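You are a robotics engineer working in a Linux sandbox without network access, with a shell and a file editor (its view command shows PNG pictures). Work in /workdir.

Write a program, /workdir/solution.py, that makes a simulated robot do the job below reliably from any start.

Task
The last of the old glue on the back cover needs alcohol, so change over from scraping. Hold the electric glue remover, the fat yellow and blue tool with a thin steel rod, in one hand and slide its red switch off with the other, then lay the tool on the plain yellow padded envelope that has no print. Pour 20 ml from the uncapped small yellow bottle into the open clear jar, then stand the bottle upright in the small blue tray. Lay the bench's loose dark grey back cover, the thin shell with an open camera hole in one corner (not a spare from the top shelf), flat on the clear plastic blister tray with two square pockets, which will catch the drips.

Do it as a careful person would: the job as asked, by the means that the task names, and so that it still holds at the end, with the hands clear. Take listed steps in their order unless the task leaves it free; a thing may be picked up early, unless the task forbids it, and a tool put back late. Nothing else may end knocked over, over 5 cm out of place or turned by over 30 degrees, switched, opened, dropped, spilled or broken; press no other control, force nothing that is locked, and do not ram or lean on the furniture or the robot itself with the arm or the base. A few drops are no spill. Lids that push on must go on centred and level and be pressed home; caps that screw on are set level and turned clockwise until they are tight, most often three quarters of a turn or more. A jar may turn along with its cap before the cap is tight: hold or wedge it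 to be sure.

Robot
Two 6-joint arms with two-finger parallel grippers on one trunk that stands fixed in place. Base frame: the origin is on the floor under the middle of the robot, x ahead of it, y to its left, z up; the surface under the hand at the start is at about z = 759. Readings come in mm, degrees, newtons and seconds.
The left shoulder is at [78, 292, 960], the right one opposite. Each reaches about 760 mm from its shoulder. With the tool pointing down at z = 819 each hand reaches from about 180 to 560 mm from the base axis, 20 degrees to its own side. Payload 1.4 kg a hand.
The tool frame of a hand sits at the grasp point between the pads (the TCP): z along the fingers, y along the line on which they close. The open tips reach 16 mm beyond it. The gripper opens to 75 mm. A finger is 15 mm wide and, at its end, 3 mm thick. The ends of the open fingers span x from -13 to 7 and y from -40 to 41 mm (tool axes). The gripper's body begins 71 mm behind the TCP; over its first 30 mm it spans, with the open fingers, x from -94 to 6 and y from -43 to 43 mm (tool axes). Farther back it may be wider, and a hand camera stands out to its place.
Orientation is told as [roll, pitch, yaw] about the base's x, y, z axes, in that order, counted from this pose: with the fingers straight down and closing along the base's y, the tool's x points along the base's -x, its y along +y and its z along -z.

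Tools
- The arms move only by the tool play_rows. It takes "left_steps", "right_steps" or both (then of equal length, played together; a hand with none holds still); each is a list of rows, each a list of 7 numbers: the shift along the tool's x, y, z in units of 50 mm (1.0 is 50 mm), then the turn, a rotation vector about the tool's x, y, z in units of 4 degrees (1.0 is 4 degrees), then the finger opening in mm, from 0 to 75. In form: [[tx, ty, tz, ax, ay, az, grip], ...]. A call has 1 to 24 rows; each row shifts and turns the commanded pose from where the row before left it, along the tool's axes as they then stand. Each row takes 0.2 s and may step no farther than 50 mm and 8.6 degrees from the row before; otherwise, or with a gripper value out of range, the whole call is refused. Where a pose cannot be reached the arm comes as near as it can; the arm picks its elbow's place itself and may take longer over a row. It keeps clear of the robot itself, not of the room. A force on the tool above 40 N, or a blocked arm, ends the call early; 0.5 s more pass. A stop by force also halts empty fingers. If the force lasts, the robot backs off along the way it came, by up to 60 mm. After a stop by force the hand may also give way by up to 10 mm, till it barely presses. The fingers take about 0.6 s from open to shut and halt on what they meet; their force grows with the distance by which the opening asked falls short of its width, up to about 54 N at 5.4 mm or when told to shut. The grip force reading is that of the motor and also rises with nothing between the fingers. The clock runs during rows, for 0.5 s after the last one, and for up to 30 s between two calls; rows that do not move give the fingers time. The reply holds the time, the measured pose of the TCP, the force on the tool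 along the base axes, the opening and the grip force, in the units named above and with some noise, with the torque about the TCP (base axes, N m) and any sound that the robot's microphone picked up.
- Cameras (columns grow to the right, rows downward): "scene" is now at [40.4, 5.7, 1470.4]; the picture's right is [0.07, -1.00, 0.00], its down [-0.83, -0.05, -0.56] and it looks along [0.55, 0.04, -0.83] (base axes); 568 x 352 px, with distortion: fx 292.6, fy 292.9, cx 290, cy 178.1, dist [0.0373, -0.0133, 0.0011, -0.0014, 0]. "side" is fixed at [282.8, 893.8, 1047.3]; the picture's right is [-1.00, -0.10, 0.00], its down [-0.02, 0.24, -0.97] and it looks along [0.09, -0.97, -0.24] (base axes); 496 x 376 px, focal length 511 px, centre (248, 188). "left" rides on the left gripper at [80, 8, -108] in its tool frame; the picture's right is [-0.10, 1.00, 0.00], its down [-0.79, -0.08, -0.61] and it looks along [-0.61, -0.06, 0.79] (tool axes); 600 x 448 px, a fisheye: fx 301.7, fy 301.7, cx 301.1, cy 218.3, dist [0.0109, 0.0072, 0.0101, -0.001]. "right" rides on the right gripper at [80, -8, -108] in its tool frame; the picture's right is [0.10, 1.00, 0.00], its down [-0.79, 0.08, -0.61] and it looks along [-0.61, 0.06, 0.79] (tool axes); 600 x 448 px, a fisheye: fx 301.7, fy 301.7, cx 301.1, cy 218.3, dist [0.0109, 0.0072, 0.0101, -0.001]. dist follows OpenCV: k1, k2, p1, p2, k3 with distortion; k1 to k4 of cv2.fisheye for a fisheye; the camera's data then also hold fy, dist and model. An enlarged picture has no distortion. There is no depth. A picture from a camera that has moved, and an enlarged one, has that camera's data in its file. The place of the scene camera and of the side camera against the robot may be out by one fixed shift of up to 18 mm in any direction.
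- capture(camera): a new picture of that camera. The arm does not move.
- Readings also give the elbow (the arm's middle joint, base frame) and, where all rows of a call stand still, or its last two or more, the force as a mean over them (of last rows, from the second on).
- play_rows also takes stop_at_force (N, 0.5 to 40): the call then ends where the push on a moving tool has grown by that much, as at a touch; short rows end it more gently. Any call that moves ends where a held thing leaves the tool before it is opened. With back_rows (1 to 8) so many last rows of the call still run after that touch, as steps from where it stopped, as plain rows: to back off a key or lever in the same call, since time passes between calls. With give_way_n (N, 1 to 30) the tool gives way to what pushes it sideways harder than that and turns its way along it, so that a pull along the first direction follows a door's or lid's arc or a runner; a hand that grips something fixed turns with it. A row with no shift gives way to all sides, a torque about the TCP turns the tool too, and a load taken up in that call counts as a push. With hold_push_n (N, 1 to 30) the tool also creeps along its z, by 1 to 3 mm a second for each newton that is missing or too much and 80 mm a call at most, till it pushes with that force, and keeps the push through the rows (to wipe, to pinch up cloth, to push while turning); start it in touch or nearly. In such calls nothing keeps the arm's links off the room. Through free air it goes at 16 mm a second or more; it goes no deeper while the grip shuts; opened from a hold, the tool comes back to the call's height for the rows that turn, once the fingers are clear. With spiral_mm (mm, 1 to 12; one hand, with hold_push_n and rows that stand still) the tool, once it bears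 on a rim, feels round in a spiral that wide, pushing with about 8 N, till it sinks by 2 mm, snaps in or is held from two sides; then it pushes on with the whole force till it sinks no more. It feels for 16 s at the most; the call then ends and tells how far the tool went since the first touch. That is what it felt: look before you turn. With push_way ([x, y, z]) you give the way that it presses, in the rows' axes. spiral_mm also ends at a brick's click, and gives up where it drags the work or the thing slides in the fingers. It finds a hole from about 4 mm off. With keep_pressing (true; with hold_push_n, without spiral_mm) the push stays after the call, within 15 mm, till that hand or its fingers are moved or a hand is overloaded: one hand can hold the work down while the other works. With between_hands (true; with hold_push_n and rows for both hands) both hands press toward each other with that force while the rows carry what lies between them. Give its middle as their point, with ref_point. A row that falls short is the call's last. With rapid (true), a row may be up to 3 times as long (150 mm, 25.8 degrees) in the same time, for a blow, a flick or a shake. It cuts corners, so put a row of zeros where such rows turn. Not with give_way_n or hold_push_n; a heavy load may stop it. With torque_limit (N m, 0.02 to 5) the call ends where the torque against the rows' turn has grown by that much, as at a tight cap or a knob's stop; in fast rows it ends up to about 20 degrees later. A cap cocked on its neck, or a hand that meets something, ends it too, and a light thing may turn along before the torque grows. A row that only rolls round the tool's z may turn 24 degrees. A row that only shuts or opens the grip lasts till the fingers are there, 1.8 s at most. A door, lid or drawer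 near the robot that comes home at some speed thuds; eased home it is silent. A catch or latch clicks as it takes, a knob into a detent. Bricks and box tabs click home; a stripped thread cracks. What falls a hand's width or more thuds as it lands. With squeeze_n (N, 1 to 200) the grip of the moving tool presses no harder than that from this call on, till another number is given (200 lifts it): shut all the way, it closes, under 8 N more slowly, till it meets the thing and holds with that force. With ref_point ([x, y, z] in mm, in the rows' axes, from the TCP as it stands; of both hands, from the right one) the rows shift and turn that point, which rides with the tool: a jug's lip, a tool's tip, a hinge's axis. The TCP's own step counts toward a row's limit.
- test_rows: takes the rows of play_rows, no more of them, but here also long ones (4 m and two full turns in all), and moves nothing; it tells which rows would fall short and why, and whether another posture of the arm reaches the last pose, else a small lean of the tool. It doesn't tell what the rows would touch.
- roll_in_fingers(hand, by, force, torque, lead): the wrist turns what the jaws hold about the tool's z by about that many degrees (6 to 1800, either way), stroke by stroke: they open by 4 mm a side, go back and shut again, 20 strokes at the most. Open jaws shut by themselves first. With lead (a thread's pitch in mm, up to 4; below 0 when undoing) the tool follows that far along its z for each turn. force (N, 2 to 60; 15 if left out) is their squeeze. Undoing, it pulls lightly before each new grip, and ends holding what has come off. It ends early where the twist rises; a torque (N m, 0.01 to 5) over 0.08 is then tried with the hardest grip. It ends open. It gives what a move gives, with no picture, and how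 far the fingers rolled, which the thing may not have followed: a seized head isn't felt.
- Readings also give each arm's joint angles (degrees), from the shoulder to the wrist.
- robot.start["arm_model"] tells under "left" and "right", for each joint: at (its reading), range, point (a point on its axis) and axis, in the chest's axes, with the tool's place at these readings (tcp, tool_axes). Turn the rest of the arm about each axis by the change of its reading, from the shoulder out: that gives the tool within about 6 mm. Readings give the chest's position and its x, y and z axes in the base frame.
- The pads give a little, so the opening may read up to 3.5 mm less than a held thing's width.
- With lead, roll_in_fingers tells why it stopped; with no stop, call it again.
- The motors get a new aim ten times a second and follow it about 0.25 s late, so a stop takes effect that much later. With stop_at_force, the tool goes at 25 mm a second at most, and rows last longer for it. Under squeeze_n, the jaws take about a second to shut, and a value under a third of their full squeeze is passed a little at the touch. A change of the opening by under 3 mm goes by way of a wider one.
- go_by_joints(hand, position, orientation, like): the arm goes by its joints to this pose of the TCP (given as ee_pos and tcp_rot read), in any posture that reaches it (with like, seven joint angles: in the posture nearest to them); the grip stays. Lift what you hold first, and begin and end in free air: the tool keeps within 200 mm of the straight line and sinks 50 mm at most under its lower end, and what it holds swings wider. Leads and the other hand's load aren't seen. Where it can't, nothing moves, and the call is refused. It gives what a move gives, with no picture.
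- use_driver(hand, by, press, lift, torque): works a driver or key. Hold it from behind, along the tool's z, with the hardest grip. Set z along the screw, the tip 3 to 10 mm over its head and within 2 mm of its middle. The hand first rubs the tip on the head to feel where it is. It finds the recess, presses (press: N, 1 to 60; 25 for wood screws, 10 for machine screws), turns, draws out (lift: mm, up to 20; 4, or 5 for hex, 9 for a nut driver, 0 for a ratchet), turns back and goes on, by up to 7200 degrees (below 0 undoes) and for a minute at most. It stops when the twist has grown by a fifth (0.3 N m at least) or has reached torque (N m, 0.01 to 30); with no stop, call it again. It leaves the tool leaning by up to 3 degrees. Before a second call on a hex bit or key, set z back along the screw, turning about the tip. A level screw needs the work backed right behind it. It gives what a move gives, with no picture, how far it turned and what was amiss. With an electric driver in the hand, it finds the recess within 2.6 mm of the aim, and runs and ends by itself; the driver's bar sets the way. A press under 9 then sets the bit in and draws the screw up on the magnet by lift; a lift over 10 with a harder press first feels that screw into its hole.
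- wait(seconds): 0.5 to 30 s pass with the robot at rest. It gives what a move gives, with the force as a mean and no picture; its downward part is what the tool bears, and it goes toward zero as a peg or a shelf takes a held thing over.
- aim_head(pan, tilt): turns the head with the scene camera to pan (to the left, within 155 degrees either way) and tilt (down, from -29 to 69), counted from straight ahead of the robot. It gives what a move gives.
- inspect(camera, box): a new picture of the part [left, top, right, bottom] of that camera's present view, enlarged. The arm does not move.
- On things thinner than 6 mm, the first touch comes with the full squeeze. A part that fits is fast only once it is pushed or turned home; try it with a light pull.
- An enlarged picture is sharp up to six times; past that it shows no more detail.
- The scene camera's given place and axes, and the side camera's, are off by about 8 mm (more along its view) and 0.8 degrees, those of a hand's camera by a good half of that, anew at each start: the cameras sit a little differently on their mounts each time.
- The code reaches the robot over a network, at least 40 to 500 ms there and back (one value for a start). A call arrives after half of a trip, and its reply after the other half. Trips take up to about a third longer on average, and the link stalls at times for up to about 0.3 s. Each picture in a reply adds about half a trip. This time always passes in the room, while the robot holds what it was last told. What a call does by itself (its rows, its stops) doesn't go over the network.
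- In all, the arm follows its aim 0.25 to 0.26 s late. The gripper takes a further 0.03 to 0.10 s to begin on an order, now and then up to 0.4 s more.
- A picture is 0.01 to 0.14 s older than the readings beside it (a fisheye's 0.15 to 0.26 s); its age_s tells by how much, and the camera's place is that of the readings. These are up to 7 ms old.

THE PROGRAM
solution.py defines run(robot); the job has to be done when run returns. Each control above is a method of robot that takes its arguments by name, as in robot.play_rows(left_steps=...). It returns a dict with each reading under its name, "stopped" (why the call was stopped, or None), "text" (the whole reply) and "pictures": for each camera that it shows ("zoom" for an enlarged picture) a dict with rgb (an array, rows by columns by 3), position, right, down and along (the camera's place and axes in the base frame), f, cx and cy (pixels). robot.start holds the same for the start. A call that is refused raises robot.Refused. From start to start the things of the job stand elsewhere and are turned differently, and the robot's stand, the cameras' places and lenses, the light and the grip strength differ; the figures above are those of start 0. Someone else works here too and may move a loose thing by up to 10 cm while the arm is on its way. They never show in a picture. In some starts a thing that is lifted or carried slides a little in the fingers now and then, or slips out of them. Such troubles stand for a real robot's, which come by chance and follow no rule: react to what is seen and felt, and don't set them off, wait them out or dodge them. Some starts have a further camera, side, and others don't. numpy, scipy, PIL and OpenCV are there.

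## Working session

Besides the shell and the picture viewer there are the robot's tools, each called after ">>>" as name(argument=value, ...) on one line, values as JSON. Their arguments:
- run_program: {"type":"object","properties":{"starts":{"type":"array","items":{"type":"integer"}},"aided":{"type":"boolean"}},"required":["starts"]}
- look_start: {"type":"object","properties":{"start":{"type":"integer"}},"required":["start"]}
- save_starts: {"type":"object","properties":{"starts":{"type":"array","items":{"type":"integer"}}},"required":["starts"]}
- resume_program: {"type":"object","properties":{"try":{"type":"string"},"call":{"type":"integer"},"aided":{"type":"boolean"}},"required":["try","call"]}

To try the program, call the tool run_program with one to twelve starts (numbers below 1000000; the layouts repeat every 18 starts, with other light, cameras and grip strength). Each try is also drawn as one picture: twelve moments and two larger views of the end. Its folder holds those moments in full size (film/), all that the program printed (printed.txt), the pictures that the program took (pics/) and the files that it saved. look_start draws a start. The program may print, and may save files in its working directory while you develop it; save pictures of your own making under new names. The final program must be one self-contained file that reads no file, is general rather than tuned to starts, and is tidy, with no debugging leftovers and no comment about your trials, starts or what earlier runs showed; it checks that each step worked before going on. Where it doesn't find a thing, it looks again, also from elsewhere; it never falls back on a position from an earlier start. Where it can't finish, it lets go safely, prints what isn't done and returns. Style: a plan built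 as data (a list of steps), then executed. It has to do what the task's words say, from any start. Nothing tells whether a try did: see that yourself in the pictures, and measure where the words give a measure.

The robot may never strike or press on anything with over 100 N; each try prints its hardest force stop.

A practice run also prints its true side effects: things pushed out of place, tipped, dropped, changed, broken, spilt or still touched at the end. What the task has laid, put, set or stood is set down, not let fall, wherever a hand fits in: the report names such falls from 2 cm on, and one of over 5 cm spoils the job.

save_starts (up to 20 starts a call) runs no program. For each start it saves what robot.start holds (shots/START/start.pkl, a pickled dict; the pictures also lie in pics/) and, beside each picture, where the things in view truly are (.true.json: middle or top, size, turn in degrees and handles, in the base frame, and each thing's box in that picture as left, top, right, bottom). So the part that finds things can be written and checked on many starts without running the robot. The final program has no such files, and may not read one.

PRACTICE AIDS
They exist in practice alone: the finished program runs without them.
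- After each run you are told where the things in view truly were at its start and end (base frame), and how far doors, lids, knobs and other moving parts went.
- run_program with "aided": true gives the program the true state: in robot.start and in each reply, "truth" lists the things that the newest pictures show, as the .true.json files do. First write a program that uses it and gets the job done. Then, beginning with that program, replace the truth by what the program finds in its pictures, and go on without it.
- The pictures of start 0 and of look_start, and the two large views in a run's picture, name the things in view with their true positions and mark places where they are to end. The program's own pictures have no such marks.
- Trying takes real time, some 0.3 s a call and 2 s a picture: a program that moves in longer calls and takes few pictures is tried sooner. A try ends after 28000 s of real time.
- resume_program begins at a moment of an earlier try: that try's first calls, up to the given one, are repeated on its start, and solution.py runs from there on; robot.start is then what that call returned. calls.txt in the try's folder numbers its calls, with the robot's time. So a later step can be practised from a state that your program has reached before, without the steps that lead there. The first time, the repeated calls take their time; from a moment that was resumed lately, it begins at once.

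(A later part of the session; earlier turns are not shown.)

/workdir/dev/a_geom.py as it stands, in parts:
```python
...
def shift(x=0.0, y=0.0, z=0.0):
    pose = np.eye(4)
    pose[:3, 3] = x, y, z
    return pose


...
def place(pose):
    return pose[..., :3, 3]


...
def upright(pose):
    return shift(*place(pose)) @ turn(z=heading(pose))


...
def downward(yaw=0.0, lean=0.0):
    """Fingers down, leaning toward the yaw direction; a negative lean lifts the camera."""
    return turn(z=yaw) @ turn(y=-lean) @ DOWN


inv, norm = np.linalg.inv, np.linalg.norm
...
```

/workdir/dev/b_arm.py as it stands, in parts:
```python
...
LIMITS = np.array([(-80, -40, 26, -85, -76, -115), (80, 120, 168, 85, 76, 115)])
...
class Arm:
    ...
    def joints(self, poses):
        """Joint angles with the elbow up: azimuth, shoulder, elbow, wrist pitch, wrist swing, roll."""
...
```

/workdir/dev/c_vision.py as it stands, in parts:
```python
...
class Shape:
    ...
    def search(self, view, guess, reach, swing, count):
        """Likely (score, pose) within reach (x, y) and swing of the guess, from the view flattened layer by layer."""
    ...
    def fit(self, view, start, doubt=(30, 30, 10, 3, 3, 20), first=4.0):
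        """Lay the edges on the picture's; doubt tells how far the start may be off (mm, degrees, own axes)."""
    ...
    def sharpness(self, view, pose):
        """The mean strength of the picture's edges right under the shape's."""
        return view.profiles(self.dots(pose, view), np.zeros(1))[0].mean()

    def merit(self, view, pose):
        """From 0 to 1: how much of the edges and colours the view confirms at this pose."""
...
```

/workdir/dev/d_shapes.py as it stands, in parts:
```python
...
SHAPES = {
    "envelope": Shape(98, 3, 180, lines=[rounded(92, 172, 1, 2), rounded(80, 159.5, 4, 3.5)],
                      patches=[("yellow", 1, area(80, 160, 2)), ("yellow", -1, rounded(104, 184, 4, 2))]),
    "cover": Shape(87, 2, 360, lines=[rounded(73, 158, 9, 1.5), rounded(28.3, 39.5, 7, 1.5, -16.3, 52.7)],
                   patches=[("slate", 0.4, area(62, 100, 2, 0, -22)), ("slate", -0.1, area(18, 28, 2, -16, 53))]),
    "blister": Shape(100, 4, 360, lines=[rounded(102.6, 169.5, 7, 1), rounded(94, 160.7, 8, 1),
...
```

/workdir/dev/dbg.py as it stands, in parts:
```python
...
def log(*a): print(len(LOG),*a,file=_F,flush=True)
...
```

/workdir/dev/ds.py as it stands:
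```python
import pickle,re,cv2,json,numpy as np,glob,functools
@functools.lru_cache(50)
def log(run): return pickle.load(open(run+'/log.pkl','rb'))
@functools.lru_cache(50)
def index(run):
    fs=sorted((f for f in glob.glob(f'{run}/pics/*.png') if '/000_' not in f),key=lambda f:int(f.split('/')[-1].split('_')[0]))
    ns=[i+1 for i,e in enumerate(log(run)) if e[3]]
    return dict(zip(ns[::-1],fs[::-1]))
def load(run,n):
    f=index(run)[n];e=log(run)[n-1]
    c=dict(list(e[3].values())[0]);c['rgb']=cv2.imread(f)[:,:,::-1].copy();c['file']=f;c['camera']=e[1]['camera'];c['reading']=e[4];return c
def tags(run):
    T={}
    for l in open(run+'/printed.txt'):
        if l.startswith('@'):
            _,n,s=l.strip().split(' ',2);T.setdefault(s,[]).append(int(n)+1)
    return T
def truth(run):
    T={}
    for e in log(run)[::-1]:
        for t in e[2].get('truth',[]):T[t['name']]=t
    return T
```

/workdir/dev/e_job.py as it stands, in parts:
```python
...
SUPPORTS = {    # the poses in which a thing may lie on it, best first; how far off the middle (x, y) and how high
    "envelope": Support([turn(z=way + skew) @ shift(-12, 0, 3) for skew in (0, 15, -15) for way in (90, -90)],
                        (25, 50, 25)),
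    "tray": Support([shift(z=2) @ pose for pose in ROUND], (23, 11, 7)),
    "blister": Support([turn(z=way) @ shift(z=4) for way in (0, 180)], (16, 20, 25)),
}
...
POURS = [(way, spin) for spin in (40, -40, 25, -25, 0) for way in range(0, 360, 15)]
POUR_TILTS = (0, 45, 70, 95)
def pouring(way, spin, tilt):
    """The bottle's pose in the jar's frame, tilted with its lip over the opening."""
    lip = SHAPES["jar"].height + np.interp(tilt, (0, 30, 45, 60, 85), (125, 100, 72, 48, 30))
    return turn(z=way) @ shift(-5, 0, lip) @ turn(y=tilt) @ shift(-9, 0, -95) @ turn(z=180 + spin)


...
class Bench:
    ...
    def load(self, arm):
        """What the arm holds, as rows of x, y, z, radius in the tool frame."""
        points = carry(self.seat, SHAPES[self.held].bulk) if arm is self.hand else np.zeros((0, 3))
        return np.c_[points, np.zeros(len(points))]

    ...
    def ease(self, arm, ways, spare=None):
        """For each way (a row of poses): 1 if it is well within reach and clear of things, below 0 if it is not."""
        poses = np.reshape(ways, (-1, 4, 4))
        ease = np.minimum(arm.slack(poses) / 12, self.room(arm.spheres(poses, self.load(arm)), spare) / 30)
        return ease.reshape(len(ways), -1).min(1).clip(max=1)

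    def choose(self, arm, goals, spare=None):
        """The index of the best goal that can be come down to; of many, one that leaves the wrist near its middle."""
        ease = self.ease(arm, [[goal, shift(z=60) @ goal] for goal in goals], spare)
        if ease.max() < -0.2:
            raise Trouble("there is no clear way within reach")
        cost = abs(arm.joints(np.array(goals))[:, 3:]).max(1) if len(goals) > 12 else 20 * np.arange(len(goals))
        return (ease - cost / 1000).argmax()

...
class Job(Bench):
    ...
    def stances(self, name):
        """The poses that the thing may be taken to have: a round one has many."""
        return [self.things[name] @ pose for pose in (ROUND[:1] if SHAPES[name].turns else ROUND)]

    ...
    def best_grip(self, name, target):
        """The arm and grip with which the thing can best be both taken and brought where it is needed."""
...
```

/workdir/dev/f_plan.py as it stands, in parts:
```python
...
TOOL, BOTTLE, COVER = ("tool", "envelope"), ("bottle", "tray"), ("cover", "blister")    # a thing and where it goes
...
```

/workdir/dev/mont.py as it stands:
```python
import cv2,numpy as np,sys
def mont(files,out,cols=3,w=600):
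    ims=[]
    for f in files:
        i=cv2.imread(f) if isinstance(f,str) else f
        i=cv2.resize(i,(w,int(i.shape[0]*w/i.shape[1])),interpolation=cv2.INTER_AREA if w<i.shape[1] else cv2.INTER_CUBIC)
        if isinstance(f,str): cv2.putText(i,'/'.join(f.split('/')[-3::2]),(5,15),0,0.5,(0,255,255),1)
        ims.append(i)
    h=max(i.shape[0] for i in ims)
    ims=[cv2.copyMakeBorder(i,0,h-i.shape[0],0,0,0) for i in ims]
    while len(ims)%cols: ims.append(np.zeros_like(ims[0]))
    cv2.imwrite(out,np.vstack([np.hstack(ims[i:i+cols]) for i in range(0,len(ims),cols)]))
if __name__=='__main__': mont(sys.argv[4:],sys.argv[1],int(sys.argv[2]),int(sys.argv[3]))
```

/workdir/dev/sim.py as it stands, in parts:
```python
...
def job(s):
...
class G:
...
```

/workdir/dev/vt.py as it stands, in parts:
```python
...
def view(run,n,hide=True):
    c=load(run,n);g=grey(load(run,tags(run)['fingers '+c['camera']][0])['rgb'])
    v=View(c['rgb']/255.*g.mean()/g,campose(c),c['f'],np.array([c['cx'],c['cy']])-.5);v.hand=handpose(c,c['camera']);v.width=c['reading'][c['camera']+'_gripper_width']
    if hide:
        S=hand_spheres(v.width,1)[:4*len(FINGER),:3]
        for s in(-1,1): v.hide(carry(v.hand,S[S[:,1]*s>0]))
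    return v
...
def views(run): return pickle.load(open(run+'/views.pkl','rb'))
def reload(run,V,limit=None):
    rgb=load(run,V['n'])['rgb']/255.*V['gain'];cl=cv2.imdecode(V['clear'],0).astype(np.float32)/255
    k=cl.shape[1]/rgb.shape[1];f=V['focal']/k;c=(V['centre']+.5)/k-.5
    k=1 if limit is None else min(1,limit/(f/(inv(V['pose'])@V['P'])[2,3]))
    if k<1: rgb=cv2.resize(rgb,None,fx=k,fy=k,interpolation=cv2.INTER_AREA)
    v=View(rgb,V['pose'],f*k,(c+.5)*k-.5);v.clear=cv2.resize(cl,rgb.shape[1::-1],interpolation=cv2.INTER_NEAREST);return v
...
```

View /tmp/m.png

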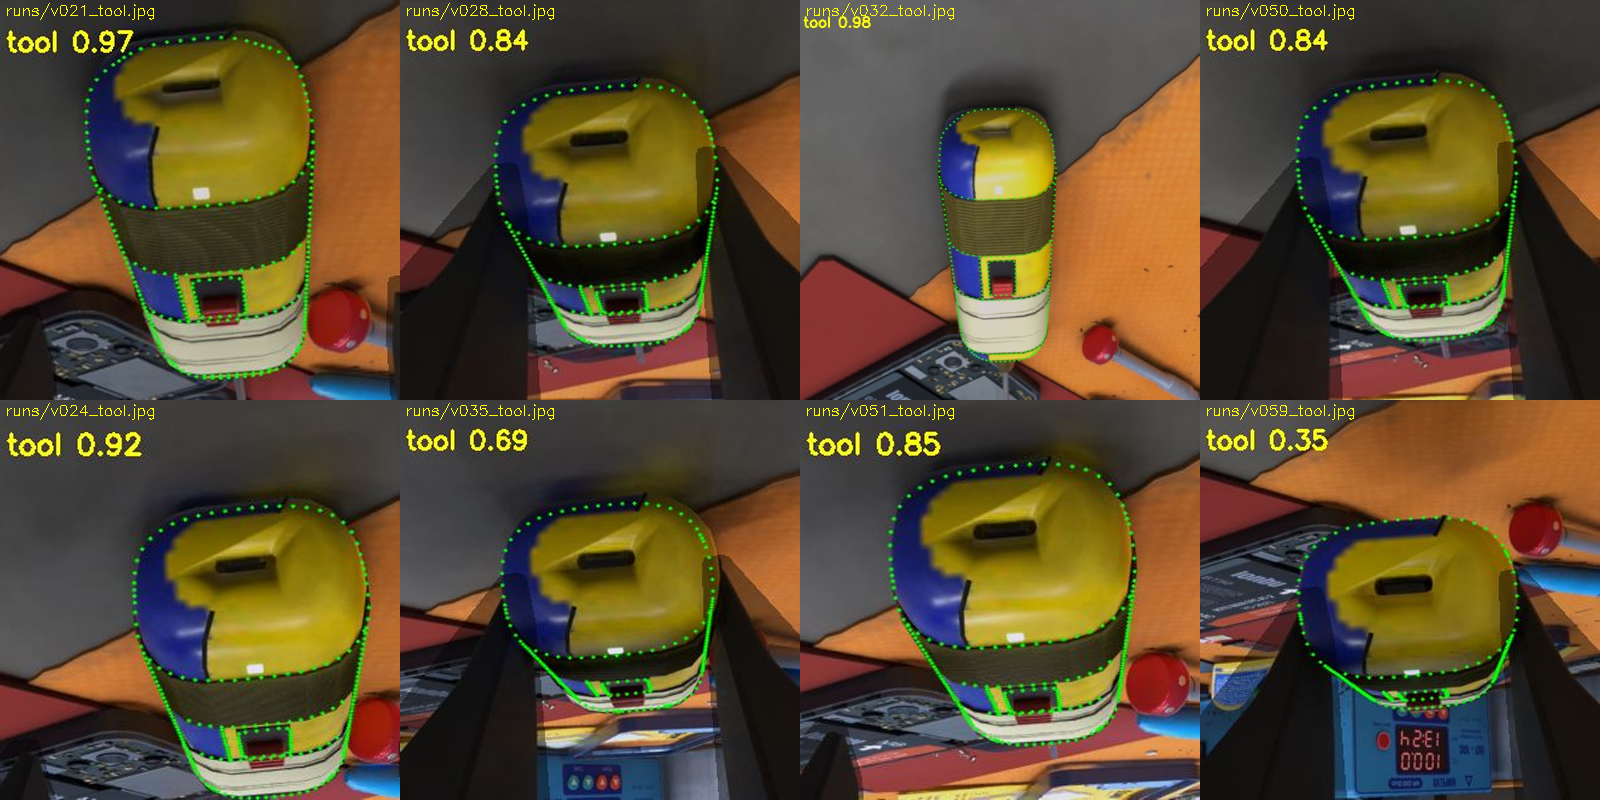

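```bash
cd /workdir/dev; awk '$1>=164 && $1<=180' ../runs/009_start9/log.txt | cut -c1-140|tail -16; awk '$1>=306 && $1<=322' ../runs/009_start9/log.txt | cut -c1-140 | grep -v ">>"; grep "see tray spot" ../runs/009_start9/log.txt | cut -c1-60 | awk 'NR%3==1'
cat > t28.py <<'E'
from vt import *
import glob
# final offsets of the laid thing on its support, and the height seen on the way down
for run in sorted(glob.glob('/workdir/runs/'+sys.argv[1]+'*')):
    V=[v for v in views(run) if v['who'][0]=='spot'] if 0 else [v for v in views(run) if 'who' in v and v['who'][0]=='spot']
    o=[]
    for a,b in(('tool','envelope'),('bottle','tray'),('cover','blister')):
        A=[v for v in V if v['name']==a and 'lay' in v['who'] ];B=[v for v in V if v['name']==b and 'lay' in v['who']]
        if A and B:
            P=B[-1]['P'];ray=place(P)-place(B[-1]['pose']);P=shift(*ray*(A[-1]['P'][2,3]-2-P[2,3])/ray[2])@P
            o.append('%s %s z%s'%(a[:3],place(inv(upright(P))@A[-1]['P'])[:2].round(0),[round(v['P'][2,3]-759) for v in B[-4:]]))
    print(run[-11:],' '.join(o))
E
python3 t28.py 00[89]
```

```text
169    mv l settle 1 at [494.9 -13.5 876.7] lag [0. 0. 0.] [-0. -0. -0.] F [-3.2, 2.3, 1.9] w 75.0 0.1 t 350.8
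170 see bottle spot 1.00 [503.6 -10.2 747. ] tilt [ 1.5 -0.5] yaw 11.2 ('d', [4.5, 6.6, -1.0])
171    mv l settle 2 at [499.9  -8.3 844.9] lag [0. 0. 0.] [ 0. -0. -0.] F [-4.1, 2.9, 1.1] w 75.0 0.1 t 352.5
172 see bottle spot 0.86 [508.5 -13.2 750.8] tilt [-0.9  0.9] yaw 10.9 ('d', [1.6, -1.9, 3.6])
173    mv l settle 1 at [500.5  -6.5 829.1] lag [0. 0. 0.] [-0.  0. -0.] F [1.9, -2.9, -1.0] w 75.0 0.1 t 354.0
174    mv l settle 4 at [510.2 -16.9 818.7] lag [ 3.9 -5.7 12.5] [-1.7 -1.4 -0.2] F [-2.4, 1.2, 2.6] w 75.0 0.1 t 355.4
175    mv l settle 2 at [503.2  -7.3 793.3] lag [-0.2 -0.7  0.7] [-0.2  0.3 -0.2] F [1.3, -1.8, -3.4] w 75.0 0.0 t 356.5
176    mv l settle 2 at [505.3 -10.3 798.1] lag [-1.5  0.3 -3.8] [ 0.1  0.7 -0.2] F [2.3, -1.8, -3.6] w 75.0 0.0 t 357.5
177    mv l settle 1 at [505.5 -10.1 797.7] lag [-2.8  1.9 -9.1] [ 0.4  1.2 -0.1] F [0.1, -0.2, -2.1] w 75.0 0.1 t 358.3
178    mv l settle 1 at [509.3 -14.5 808.6] lag [-0.3 -1.  -3.5] [-0.6  0.4 -0.2] F [-1.1, 0.6, -0.6] w 75.0 0.2 t 359.1
179    mv l settle 1 at [509.  -13.8 813.7] lag [ 1.4 -2.8  6. ] [-1.3 -0.2 -0.2] F [-2.2, 1.5, 2.0] w 75.0 0.1 t 359.9
180    mv l take 4 at [507.5 -11.9 814.8] lag [0. 0. 0.] [-0. -0.  0.] F [-0.2, 0.0, -1.2] w 75.0 0.0 t 360.7
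180 !! take Trouble('the fingers did not get round the bottle')
180 >> take ['bottle', 'tray'] cpu 248 wall 890
180 >> park ['right'] cpu 248 wall 891
180 >> look ['left', 'bottle', ''] cpu 248 wall 891
306    mv r travel 12 at [ 262.9 -471.6  984.4] lag [ 2.9 -1.6 -0.6] [-0.1 -0.3  0.6] F [4.6, -1.3, 1.6] w 75.1 0.0 t 483.0
308    mv l travel 33 at [285.3  16.6 938.1] lag [-1.4  0.2 -0.8] [-0.   0.4  0.5] F [1.2, -4.2, -0.9] w 34.1 56.9 t 491.1
309 see tray spot 0.98 [389.8  -8.1 737.7] tilt [-0.1 -3.2] yaw 75.8 ('d', [-7.2, 18.6, -21.3])
310    mv l travel 8 at [330.5  -2.4 866.7] lag [-2.6 -3.2  7.1] [-1.2 -0.   0.4] F [-1.3, -1.2, 2.2] w 34.1 56.5 t 497.0
311 see bottle check_hold 0.78 [328.6  -4.3 815.9] tilt [-0.2  1.2] yaw -133.8 
311    grip [-2.1  0.9 50.9] z [-30.2   0.8 -48.7] y [-0.4 57.3  1.2]
312 see tray spot 0.98 [398.9 -22.9 743.9] tilt [-1.5  0.4] yaw 76.2 ('d', [9.5, -3.7, 4.7])
313    mv l travel 4 at [399.9 -23.9 846.6] lag [-2.2 -1.3  6.6] [-1.  -0.1 -0.1] F [-4.1, 7.9, 0.7] w 34.1 57.2 t 500.1
314 see bottle check_hold 0.77 [398.  -27.8 794.7] tilt [-0.2  2.7] yaw -134.0 
314    grip [-2.4  0.5 52.1] z [-31.2  -0.2 -48. ] y [-0.4 57.3 -0. ]
315 see tray spot 0.69 [402.  -27.8 750.7] tilt [1.4 0.3] yaw 75.1 ('d', [2.0, -4.2, 11.5])
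316    mv l settle 1 at [403.3 -26.5 832.1] lag [-2. -1.  6.] [-1.1  0.1  0.4] F [-2.5, 6.2, 0.9] w 34.1 57.2 t 502.6
317    mv l lower 2 at [404.4 -28.4 825.7] lag [-1.  -2.6  9.6] [-1.3 -0.1  0.5] F [-2.6, 5.3, 2.2] w 34.1 57.0 t 503.6
318    mv l lower 2 at [404.  -27.8 815.6] lag [-0.9 -2.8  9.5] [-1.2 -0.1  0.6] F [-0.1, -0.6, 2.0] w 34.1 56.4 t 504.5
319    mv l lower 2 at [404.5 -28.4 808. ] lag [-0.1 -3.9 10.8] [-1.2 -0.4  0.4] F [2.7, -6.7, 1.5] w 34.1 57.3 t 505.6
320    mv l lower 2 at [406.3 -26.6 807.8] lag [ 2.3 -2.9 16.5] [-0.7 -1.5  0.2] F [2.4, -4.3, 3.2] w 34.1 57.0 t 506.6
320 lowered 14.6
321    mv l lay 3 at [403.1 -21.7 848.8] lag [-0.9  2.  -2.5] [ 0.8 -0.1  0.2] F [-2.1, 3.3, -1.5] w 34.1 56.7 t 507.8
321 !! lay Trouble('the bottle did not come to rest on the tray')
322    mv l travel 13 at [290.6  14.  927.8] lag [ 0.7 -0.3  4.6] [ 0.1 -0.4  0. ] F [1.6, -2.0, 0.5] w 34.1 57.1 t 511.1
309 see tray spot 0.98 [389.8  -8.1 737.7] tilt [-0.1 -3.2] 
323 see tray spot 0.98 [390.9 -14.7 740. ] tilt [-0.4  0. ] 
339 see tray spot 0.98 [386.1 -11.5 739.2] tilt [-0.3  0.3] 
354 see tray spot 0.98 [381.9  -7.2 738.7] tilt [0.2 0.1] ya
369 see tray spot 0.98 [378.   -2.7 738.8] tilt [-0.2  0.1] 
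008_start14 too [4. 0.] z[-21, -1, -9, -9] bot [3. 6.] z[-2, -12, -2]
/008_start2 too [-1. -1.] z[-9, -8, 0] bot [-4. -2.] z[2, 4, 4] cov [-36.  -2.] z[-3, -1, 0]
/008_start6 too [9. 8.] z[-6, -5, -12] bot [-4.  0.] z[-3, -4, -4] cov [-4. 10.] z[14, 7, 15]
/008_start7 too [5. 2.] z[-2, -3, 4] bot [3. 0.] z[0, -3, -3] cov [-3. -2.] z[-3, -16, 0]
/008_start8 too [-2.  8.] z[7, -1, 0] bot [-2.  3.] z[-11, -1, 0] cov [ 0. -6.] z[-1, -15, 1]
/008_start9 too [-2.  7.] z[-10, -5, -13] bot [-5.  2.] z[-14, -9, -5]
009_start14 too [ 2. -3.] z[3, -2, -1, -1] bot [0. 3.] z[-6, -2, -2, -1] cov [ -1. -10.] z[-3, 13, 6, 4]
009_start18 too [1. 2.] z[0, -1, -1, -1] bot [-1.  4.] z[-6, 1, 2, 2] cov [-0. -0.] z[4, 0, 4, 6]
009_start19 too [4. 4.] z[0, 4, 4, 4] bot [-0. -3.] z[6, 3, 5, 5] cov [3. 8.] z[4, 6, 5, 5]
009_start22 too [-0.  3.] z[0, 2, 2, 2] bot [-2. -5.] z[-1, -2, -2, -2] cov [ 3. -6.] z[4, 4, 2, 2]
/009_start6 too [3. 6.] z[-8, 0, 2, 2] bot [-6. -0.] z[-3, -2, -5, -5] cov [-1. -5.] z[16, 14, 3, 13]
/009_start9 too [-1.  9.] z[-10, -7, -7, -7] cov [-9. -9.] z[0, -7, 3, 0]
```

```bash
cd /workdir/dev; python3 - <<'E'
import pickle
L=pickle.load(open('/workdir/runs/009_start9/log.pkl','rb'))
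for n in(169,171,173,180):
    print(n,[l for l in L[n-1][2]['text'].split('\n') if 'short' in l],L[n-1][2]['left_joint angles'])
E
grep -c "lag \[0. 0. 0.\]" ../runs/009*/log.txt; grep "see blister\|lowered\|see cover spot" ../runs/009_start6/log.txt | tail -14| cut -c1-130; python3 mont.py /tmp/m.png 4 400 $(ls ../runs/009_start6/v3[5-9]*_blister.jpg ../runs/009_start6/v4*_blister.jpg | head -8)
```

```text
169 ['left hand out of reach, approached as far as the arm can: row 1 (row 1: joint 4 at its end (1 is at the shoulder); short by 7.0 mm and 0.0 degrees)'] [49.1, 75.5, 0.0, 18.2, 87.4, 121.2, -92.3]
171 ['left hand out of reach, approached as far as the arm can: row 2 (row 2: joint 4 at its end (1 is at the shoulder); short by 8.0 mm and 1.0 degrees)'] [48.2, 79.4, 0.0, 17.3, 86.0, 120.5, -93.1]
173 ["left hand out of reach, approached as far as the arm can: row 1 (row 1: the arm can't take that pose from this posture; short by 7.0 mm and 0.0 degrees)"] [47.9, 79.8, 0.0, 19.9, 83.6, 120.2, -93.2]
180 ["left hand out of reach, approached as far as the arm can: row 1 (row 1: the arm can't take that pose from this posture; short by 9.0 mm and 0.0 degrees)"] [47.7, 83.6, 0.0, 15.3, 82.4, 119.9, -93.3]
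../runs/009_start14/log.txt:1
../runs/009_start18/log.txt:1
../runs/009_start19/log.txt:0
../runs/009_start22/log.txt:0
../runs/009_start6/log.txt:0
../runs/009_start9/log.txt:6
429 lowered -4.6
434 see cover spot 0.98 [ 403.9 -168.9  774.2] tilt [0.6 1.5] yaw -12.6 ('d', [-3.8, -2.0, -1.0])
435 see blister spot 0.49 [ 384.8 -157.   752.3] tilt [-1.4  0.8] yaw -14.0 ('d', [-22.0, 10.1, -16.4])
436 see blister spot 0.77 [ 384.8 -174.7  764.4] tilt [-0.6 -1.2] yaw -12.7 ('d', [-21.9, -7.5, -4.2])
438 see cover spot 0.99 [ 405.7 -168.2  772.5] tilt [-0.3 -0.1] yaw -12.5 ('d', [1.0, -1.2, -0.2])
441 see cover spot 0.99 [ 404.2 -166.3  772.4] tilt [0.4 0.4] yaw -12.5 ('d', [-1.1, 2.0, -0.2])
444 see cover spot 0.95 [ 403.9 -165.5  771.7] tilt [-0.3 -0. ] yaw -12.5 ('d', [-0.9, 0.3, -0.2])
458 lowered -9.8
465 see blister spot 0.97 [ 380.9 -169.1  775.3] tilt [-0.6 -0.3] yaw -12.0 ('d', [-4.8, 6.2, 6.6])
468 see blister spot 0.77 [ 381.5 -172.5  772.5] tilt [0.1 0.1] yaw -12.3 ('d', [1.9, -2.6, -2.1])
471 see blister spot 0.36 [ 387.4 -168.4  762.2] tilt [0.6 0.1] yaw -16.3 ('d', [6.3, 4.5, -12.4])
483 lowered -1.2
488 see cover spot 1.00 [ 379.7 -171.9  774. ] tilt [-1.3  0.5] yaw -13.7 ('d', [-0.8, 0.9, -3.4])
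489 see blister spot 0.85 [ 381.5 -167.3  771.6] tilt [ 1.8 -0.7] yaw -12.1 ('d', [0.4, 5.7, 1.4])ls: cannot access '../runs/009_start6/v3[5-9]*_blister.jpg': No such file or directory
```

View /tmp/m.png

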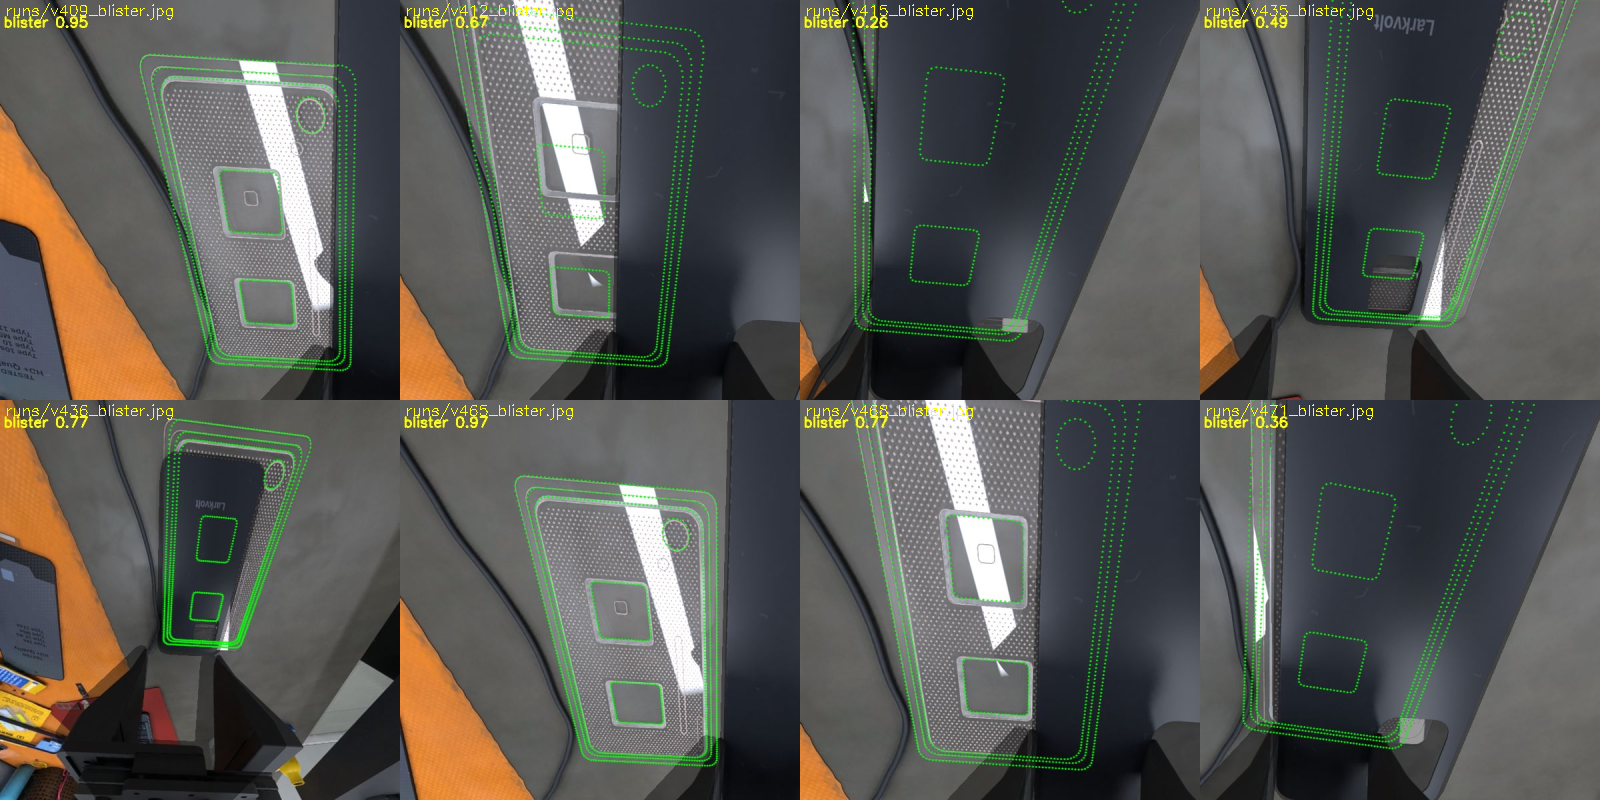

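```bash
cd /workdir/dev; cat > t29.py <<'E'
from vt import *
import glob
def find(S,view,guess,reach,swing,floor,sc,depths=(-0.06,-0.03,0,0.03,0.06),keep=8):
    def rank(p):return S.merit(view,p)*(1+S.sharpness(view,p))-((p[2,3]-floor)/sc)**2
    ray=place(guess)-place(view.pose)
    found=[i for d in depths for i in S.search(view,shift(*ray*d)@guess,reach,swing,4)]
    c=[S.fit(view,p) for _,p in sorted(found,key=lambda i:-i[0])[:keep]]+[S.fit(view,guess,(8,8,5,2,2,3))]
    b=max(c,key=rank);return b,S.merit(view,b),c[-1],S.merit(view,c[-1])
for run in sorted(glob.glob('/workdir/runs/009*')):
    L=[v for v in views(run) if v['name'] in('blister','tray') and v.get('who',[''])[:2]==['spot','lay']]
    for V in L[:5] if run[-1]!='9' else L[:2]+L[-4:]:
        v=reload(run,V,4);g=V['guess'];P,m,Q,q=find(SHAPES[V['name']],v,g,20,10,g[2,3],30)
        f=lambda P:(place(P)-place(g)).round(0)
        print(run[-2:],V['n'],V['name'][:2],'%.2f'%V['m'],f(V['P']),'| %.2f'%m,f(P),'| %.2f'%q,f(Q))
E
python3 t29.py
```

```text
14 324 tr 1.00 [-2. -2. -0.] | 1.00 [-2. -2. -0.] | 1.00 [-2. -2. -0.]
14 327 tr 0.86 [ 1.  1. -0.] | 0.86 [ 1.  0. -0.] | 0.86 [ 1.  0. -0.]
14 355 tr 0.98 [0. 0. 2.] | 0.98 [0. 0. 2.] | 0.98 [0. 0. 2.]
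14 384 bl 0.93 [ 5. -2.  3.] | 0.93 [ 5. -2.  3.] | 0.81 [1. 2. 9.]
14 387 bl 0.40 [-1. -7. -5.] | 0.40 [-1. -7. -5.] | 0.29 [-4.  1.  4.]
18 255 tr 1.00 [-1.  2. -1.] | 1.00 [-1.  2. -1.] | 1.00 [-1.  2. -1.]
18 258 tr 0.88 [ 0.  1. -0.] | 0.88 [0. 1. 0.] | 0.88 [0. 1. 0.]
18 275 tr 1.00 [ 0. -1.  2.] | 1.00 [ 0. -1.  1.] | 1.00 [ 0. -1.  1.]
18 305 bl 0.92 [-2. -1.  7.] | 0.92 [ 4. -2.  1.] | 0.91 [-2. -1.  6.]
18 308 bl 0.40 [-3. -3. -1.] | 0.40 [-3. -3. -1.] | 0.31 [-0. -1. -1.]
19 324 tr 1.00 [ 1. -2.  1.] | 1.00 [ 1. -2.  1.] | 1.00 [ 1. -2.  1.]
19 327 tr 0.66 [1. 0. 3.] | 0.66 [1. 0. 3.] | 0.66 [1. 0. 3.]
19 345 tr 0.96 [0. 2. 2.] | 0.96 [0. 2. 2.] | 0.96 [0. 2. 2.]
19 373 bl 0.81 [-5.  5. -1.] | 0.81 [-5.  5. -1.] | 0.71 [-1.  5. -0.]
19 376 bl 0.22 [-10.   0.   1.] | 0.22 [-3.  1.  1.] | 0.22 [-3.  1.  1.]
19 396 bl 0.81 [-8.  4.  0.] | 0.81 [-8.  4.  0.] | 0.58 [4. 1. 2.]
22 251 tr 0.99 [2. 1. 1.] | 0.99 [2. 1. 1.] | 0.99 [2. 1. 1.]
22 254 tr 0.76 [2. 1. 1.] | 0.76 [2. 1. 1.] | 0.67 [-0. -1.  1.]
22 278 tr 1.00 [-0.  1.  2.] | 1.00 [-0.  1.  2.] | 1.00 [-0.  1.  2.]
22 306 bl 0.97 [ 0.  2. -0.] | 0.97 [ 0.  2. -0.] | 0.97 [ 0.  2. -0.]
22 309 bl 0.52 [ 1. -0.  2.] | 0.52 [ 1. -0.  2.] | 0.52 [ 1. -0.  2.]
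t6 346 tr 0.73 [-4. -1. -0.] | 0.74 [-4. -1. -1.] | 0.74 [-3. -1. -1.]
t6 349 tr 0.76 [-2. -1. -3.] | 0.76 [-2. -1. -3.] | 0.76 [-2. -1. -3.]
t6 377 tr 0.98 [4. 2. 2.] | 0.98 [4. 2. 2.] | 0.98 [4. 2. 2.]
t6 412 bl 0.67 [ 15.  14. -25.] | 0.66 [ 2. -0. -1.] | 0.66 [ 2. -0. -1.]
t6 415 bl 0.26 [ 1.  0. -2.] | 0.26 [ 3. 12.  1.] | 0.26 [ 1. -1.  0.]
t9 312 tr 0.98 [10. -4.  5.] | 0.98 [ 9. -4.  5.] | 0.93 [ 6. -3.  4.]
t9 315 tr 0.69 [ 2. -4. 12.] | 0.70 [ 0. -2. -1.] | 0.70 [ 0. -2. -1.]
t9 427 bl 0.81 [-4.  2. -1.] | 0.81 [-4.  2. -1.] | 0.72 [ 4.  1. -1.]
t9 430 bl 0.21 [ 17. -12.  -8.] | 0.18 [14. -7.  0.] | 0.05 [-1.  0.  0.]
t9 453 bl 0.56 [ 6. -6.  3.] | 0.56 [ 6. -6.  3.] | 0.53 [ 2. -4. -1.]
t9 454 bl 0.56 [11.  9.  0.] | 0.57 [11.  9. -0.] | 0.52 [ 2. -1.  1.]
```

```bash
cd /workdir/dev; cat sim.py simall.sh; grep -n "def best_grip" -A12 e_job.py >/dev/null
```

```text
"""kinematic dry run with perfect perception: python sim.py [jitter seed]"""
import sys,pickle,json,glob,inspect as _i
from vt import *
exec(open('e_job.py').read()+open('f_plan.py').read())
class R:
    class Refused(Exception):pass
    def wait(s,seconds): s.t+=seconds;return dict(t=s.t)
def job(s):
    r=R();r.t=0;r.start=pickle.load(open(f'../shots/{s}/start.pkl','rb'));j=Job(r);T={}
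    for f in glob.glob(f'../shots/{s}/pics/*.true.json'):
        for t in json.load(open(f))['things']:T[t['name']]=t
    for k,n in NAMES.items():
        if n in T:j.things[k]=shift(*T[n]['centre'][:2],TABLE)@turn(z=T[n]['yaw'])
    j.things['cap']=shift(-83,271)@j.things['tool'];j.all=T
    for a in j.arms:a.true=a.aim
    return j
_pose=Arm.pose.fget
Arm.pose=property(lambda a:getattr(a,'true',None) if hasattr(a,'true') else _pose(a))
Arm.width=property(lambda a:HANDLING[J.held].width if J.hand is a else a.opening)
def note(k,v,who):
    if k not in W or v<W[k][0]:W[k]=(v,who)
def follow(a,path,opening=None,**o):
    if opening is not None:a.opening=float(opening)
    path=[p for b,c in zip([a.aim,*path],path) for p in straight(b,c,15,4)];P=np.array(path)
    st=[f.function for f in _i.stack(0)[1:8]];step=next((f for f in st if f in('take','lay','switch_off','pour','prepare','clear_away')),'?')
    who=step+':'+str(J.held)+':'+'/'.join(f for f in st[:st.index(step)] if f not in('move',))[:22] if step!='?' else '?'
    o=a.opening;a.opening=max(a.width,0) if J.hand is a else o;S=a.spheres(P,J.load(a));a.opening=o
    b=J.other(a);note('slack',a.slack(P[-1:]).min() if 'park' not in st else 99,who);W['rows']=(W.get('rows',(0,))[0]+len(P),'')
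    if 'stroke' not in st and not(step=='switch_off' and 'settle' in st):note('arms',gaps_between(S,b.spheres(b.pose[None],J.load(b))).min(),who)
    for n in OBSTACLES:
        if n!=J.held and n in J.things and not(n==CUR[0] and ('settle' in st or 'let_go' in st or 'grip' in st)) and not(n=='tray' and CUR[0]=='bottle' and step=='lay'):note('room',J.gaps(n,S).min(),who+'>'+n)
    if 'travel' in st:note('low',(S[0][...,2]-S[1]).min()-TABLE,who)
    if J.held=='bottle' and J.hand is a and 'meter' not in st:note('tilt',-np.degrees(np.arccos((P@J.seat)[:,2,2].min().clip(max=1))),who)
    a.aim=a.true=path[-1]
    if 'meter' in st: J.link.reading['t']+=2;J.vol=max(getattr(J,'vol',0),2.2*(np.degrees(np.arccos((a.true@J.seat)[2,2].clip(max=1)))-78))
    return True
Arm.follow=follow
def lower(a,g,press=4):a.move(g);return 0
Arm.lower=lower
Job.prepare=lambda j:j.park(*j.arms);PLAN[0]=PLAN[0]._replace(action=lambda j:prepare(j))
def prepare(j):j.park(*j.arms)
def spot(j,arm,name,*a,**k):
    s=j.cameras[arm].share_seen(arm.pose[None],j.outline(name),j.blockers(arm))[0];f=_i.stack(0)[1].function
    if f in('look','meter','take'):note('seen',100*s,f+':'+name)
    if name=='blister' and J.held:W['bl']=(0,W.get('bl',(0,''))[1]+'%.0f '%(100*s))
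    return True
Job.spot=spot;Job.check_hold=lambda j:None
def see(j,p,t,r):j.n=getattr(j,'n',0)+1;return t,j.n>5
Job.see_switch=see
class G:
    level=26.5
    def read(s):J.link.reading['t']+=.5;return 60+getattr(J,'vol',0)
def watch(j,w,post):
    j.travel(w,post);W['post']=(norm(place(post@j.cameras[w].seat)-place(j.things['jar'])),'slack%.0f'%w.slack(post[None])[0]);return G()
Job.watch=watch
_take=Job.take
def take(j,n,t):CUR[0]=n;_take(j,n,t);W['hands']=(0,W.get('hands',(0,''))[1]+j.hand.name[0])
Job.take=take
if __name__=='__main__':
  jit=float(sys.argv[1]) if len(sys.argv)>1 else 0;rng=np.random.default_rng(int(sys.argv[2]) if len(sys.argv)>2 else 0)
  for s in (map(int,sys.argv[3:]) if len(sys.argv)>3 else range(18)):
    J=job(s);W={};CUR=[None];t0=time.time()
    if len(J.things)<8:print(s,'missing',set(SHAPES)-set(J.things));continue
    for n in J.things:J.things[n]=shift(*rng.normal(size=2)*jit)@J.things[n]
    for step in PLAN:
        r=carry_out(J,step)
        if r:print('  NOT',step.text,r)
    ok=dict(slack=4,arms=24,room=15,low=25,tilt=-45,seen=55)
    print(s,'%.0fs'%(time.time()-t0),' '.join('%s=%.0f%s'%(k,v[0],'(%s)'%v[1] if v[0]<ok.get(k,999) and v[1] else '') for k,v in W.items() if k!='rows'))
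(python sim.py $1 $2 0 1 2 3 4 5 6 7 8 > /tmp/a.txt & python sim.py $1 $2 9 10 11 12 13 14 15 16 17 >/tmp/b.txt; wait); cat /tmp/a.txt /tmp/b.txt | sed 's/ [0-9]*s / /; s/ arms=25//; s/ low=50//; s/ hands=0/ /; s/ post=.*slack[0-9-]*)//; s/ tilt=-[23][0-9]//'
```

```bash
cd /workdir/dev; cat > t30.py <<'E'
from sim import *
import sim
for s in range(18):
    J=sim.J=job(s);name='bottle';target='tray'
    uses = [[[shift(z=up) @ pose for up in (0, 60)] for pose in poses] for poses in (J.stances(name), [J.things[target] @ rest for rest in SUPPORTS[target].rests])]
    uses.append([[J.things["jar"] @ pouring(*pour, tilt) for tilt in POUR_TILTS] for pour in POURS])
    print(s,place(J.things[name])[:2].round(),' | '.join(' '.join(a.name[0]+'/'.join('%.1f'%J.ease(a,np.array(w)@shift(z=53)@downward(0,l),name).max() for w in uses) for a in J.arms) for l in(-33,-20)))
E
python3 t30.py
```

```text
0 [477.   3.] l1.0/0.9/0.8 r1.0/0.8/-0.6 | l1.0/0.9/0.5 r1.0/0.9/-1.0
1 [440. -11.] l1.0/0.9/0.8 r1.0/0.9/0.3 | l1.0/0.9/0.8 r1.0/0.9/-0.3
2 [357. -78.] l1.0/0.8/0.8 r1.0/0.9/0.8 | l1.0/0.9/0.8 r1.0/0.9/0.5
3 [ 428. -133.] l0.6/0.9/0.8 r1.0/0.9/0.7 | l0.0/0.9/0.8 r1.0/0.9/0.2
4 [393. -68.] l1.0/0.9/0.8 r0.6/0.9/0.8 | l1.0/0.9/0.5 r0.7/0.9/0.5
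5 [ 325. -120.] l0.4/0.7/0.8 r1.0/0.4/0.8 | l0.9/0.8/0.5 r1.0/0.7/0.7
6 [411.  56.] l1.0/0.9/0.9 r1.0/0.4/0.5 | l1.0/0.9/0.8 r1.0/0.4/-0.2
7 [352.  24.] l1.0/0.9/0.8 r1.0/0.9/-1.0 | l1.0/0.9/0.5 r1.0/0.8/-1.0
8 [437.  86.] l1.0/0.9/0.8 r1.0/0.9/0.0 | l1.0/0.9/0.8 r0.9/0.9/-1.0
9 [502. -18.] l0.8/0.9/0.8 r0.8/0.9/0.8 | l0.8/0.9/0.5 r0.8/0.9/0.2
10 [446.   2.] l1.0/0.9/0.8 r1.0/0.0/-0.9 | l1.0/0.9/0.5 r1.0/-0.0/-1.0
11 [362.  11.] l1.0/0.3/0.8 r1.0/0.9/0.8 | l1.0/0.9/0.8 r1.0/0.9/0.5
12 [417. -98.] l1.0/0.9/0.8 r1.0/0.9/0.3 | l1.0/0.9/0.6 r1.0/0.9/-0.0
13 [400.  -7.] l1.0/0.9/0.8 r1.0/0.9/-0.4 | l1.0/0.9/0.5 r1.0/0.9/-1.0
14 [455. 105.] l1.0/0.9/0.8 r0.5/0.9/-1.0 | l1.0/0.9/0.5 r0.1/0.9/-1.0
15 [412. -51.] l0.5/0.9/0.8 r0.8/0.9/0.8 | l0.5/0.9/0.8 r0.8/0.9/0.5
16 [440. -16.] l1.0/0.9/0.8 r1.0/0.9/0.5 | l1.0/0.9/0.8 r1.0/0.9/-0.4
17 [394. -47.] l1.0/0.9/0.8 r1.0/0.9/0.8 | l1.0/0.9/0.8 r1.0/0.9/0.5
```

```bash
cd /workdir/dev; for f in a_geom b_arm c_vision d_shapes e_job f_plan dbg; do cp $f.py old/${f}_009.py; done
cat > t31.py <<'E'
from sim import *
import sim
def slack2(a,poses):
    q=a.joints(np.asarray(poses));return np.minimum((q-LIMITS[0])*[1,1,.5,1,1,1],LIMITS[1]-q).min(-1)
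s1=Arm.slack
for s in range(18):
    J=sim.J=job(s);o=[]
    for f in(s1,slack2):
        Arm.slack=f
        for name,target in(TOOL,BOTTLE,COVER):
            a,g=J.best_grip(name,target);G=[x@g for x in J.stances(name)];G=G[J.choose(a,G,name)]
            o.append('%s%2.0f e%3.0f'%(a.name[0],np.degrees(np.arccos(-g[2,2])),a.joints(np.array([G,shift(z=70)@G]))[:,2].min()))
        o.append('|')
    print(s,*o)
E
python3 t31.py
```

```text
0 l40 e 93 l33 e 57 r 0 e129 | l40 e 93 l33 e 57 r 0 e129 |
1 l30 e 79 l33 e 65 r12 e 95 | l30 e 79 l33 e 65 r12 e 95 |
2 l35 e 86 l33 e 69 r24 e132 | l35 e 86 l33 e 69 r24 e132 |
3 l30 e 79 r33 e 73 r12 e108 | l30 e 79 l33 e 41 r12 e108 |
4 l35 e 65 l33 e 56 r 0 e125 | l35 e 65 l33 e 56 r 0 e125 |
5 l35 e103 l33 e 60 r24 e136 | l35 e103 l33 e 60 r24 e136 |
6 l20 e 85 l33 e 72 r 0 e120 | l20 e 85 l33 e 72 r 0 e120 |
7 l25 e 44 l33 e 75 r 0 e 84 | l25 e 44 l33 e 75 r 0 e 84 |
8 l35 e 86 l33 e 66 r 0 e131 | l35 e 86 l33 e 66 r 0 e131 |
9 l45 e 49 r33 e 59 r12 e 93 | l45 e 49 r33 e 59 r12 e 93 |
10 l35 e 66 l33 e 63 r 0 e115 | l35 e 66 l33 e 63 r 0 e115 |
11 l20 e 82 r33 e 76 r 0 e146 | l20 e 82 r33 e 76 r 0 e146 |
12 l35 e 65 l33 e 54 r 0 e133 | l35 e 65 l33 e 54 r 0 e133 |
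13 l35 e 87 l33 e 70 r24 e 98 | l35 e 87 l33 e 70 r24 e 98 |
14 l25 e 44 l33 e 74 r12 e108 | l25 e 44 l33 e 74 r24 e118 |
15 l35 e 86 r33 e 71 r 0 e109 | l35 e 86 r33 e 71 r 0 e109 |
16 l35 e 86 l33 e 67 r 0 e108 | l35 e 86 l33 e 67 r 0 e108 |
17 l35 e 86 l33 e 55 r 0 e128 | l35 e 86 l33 e 55 r 0 e128 |
```

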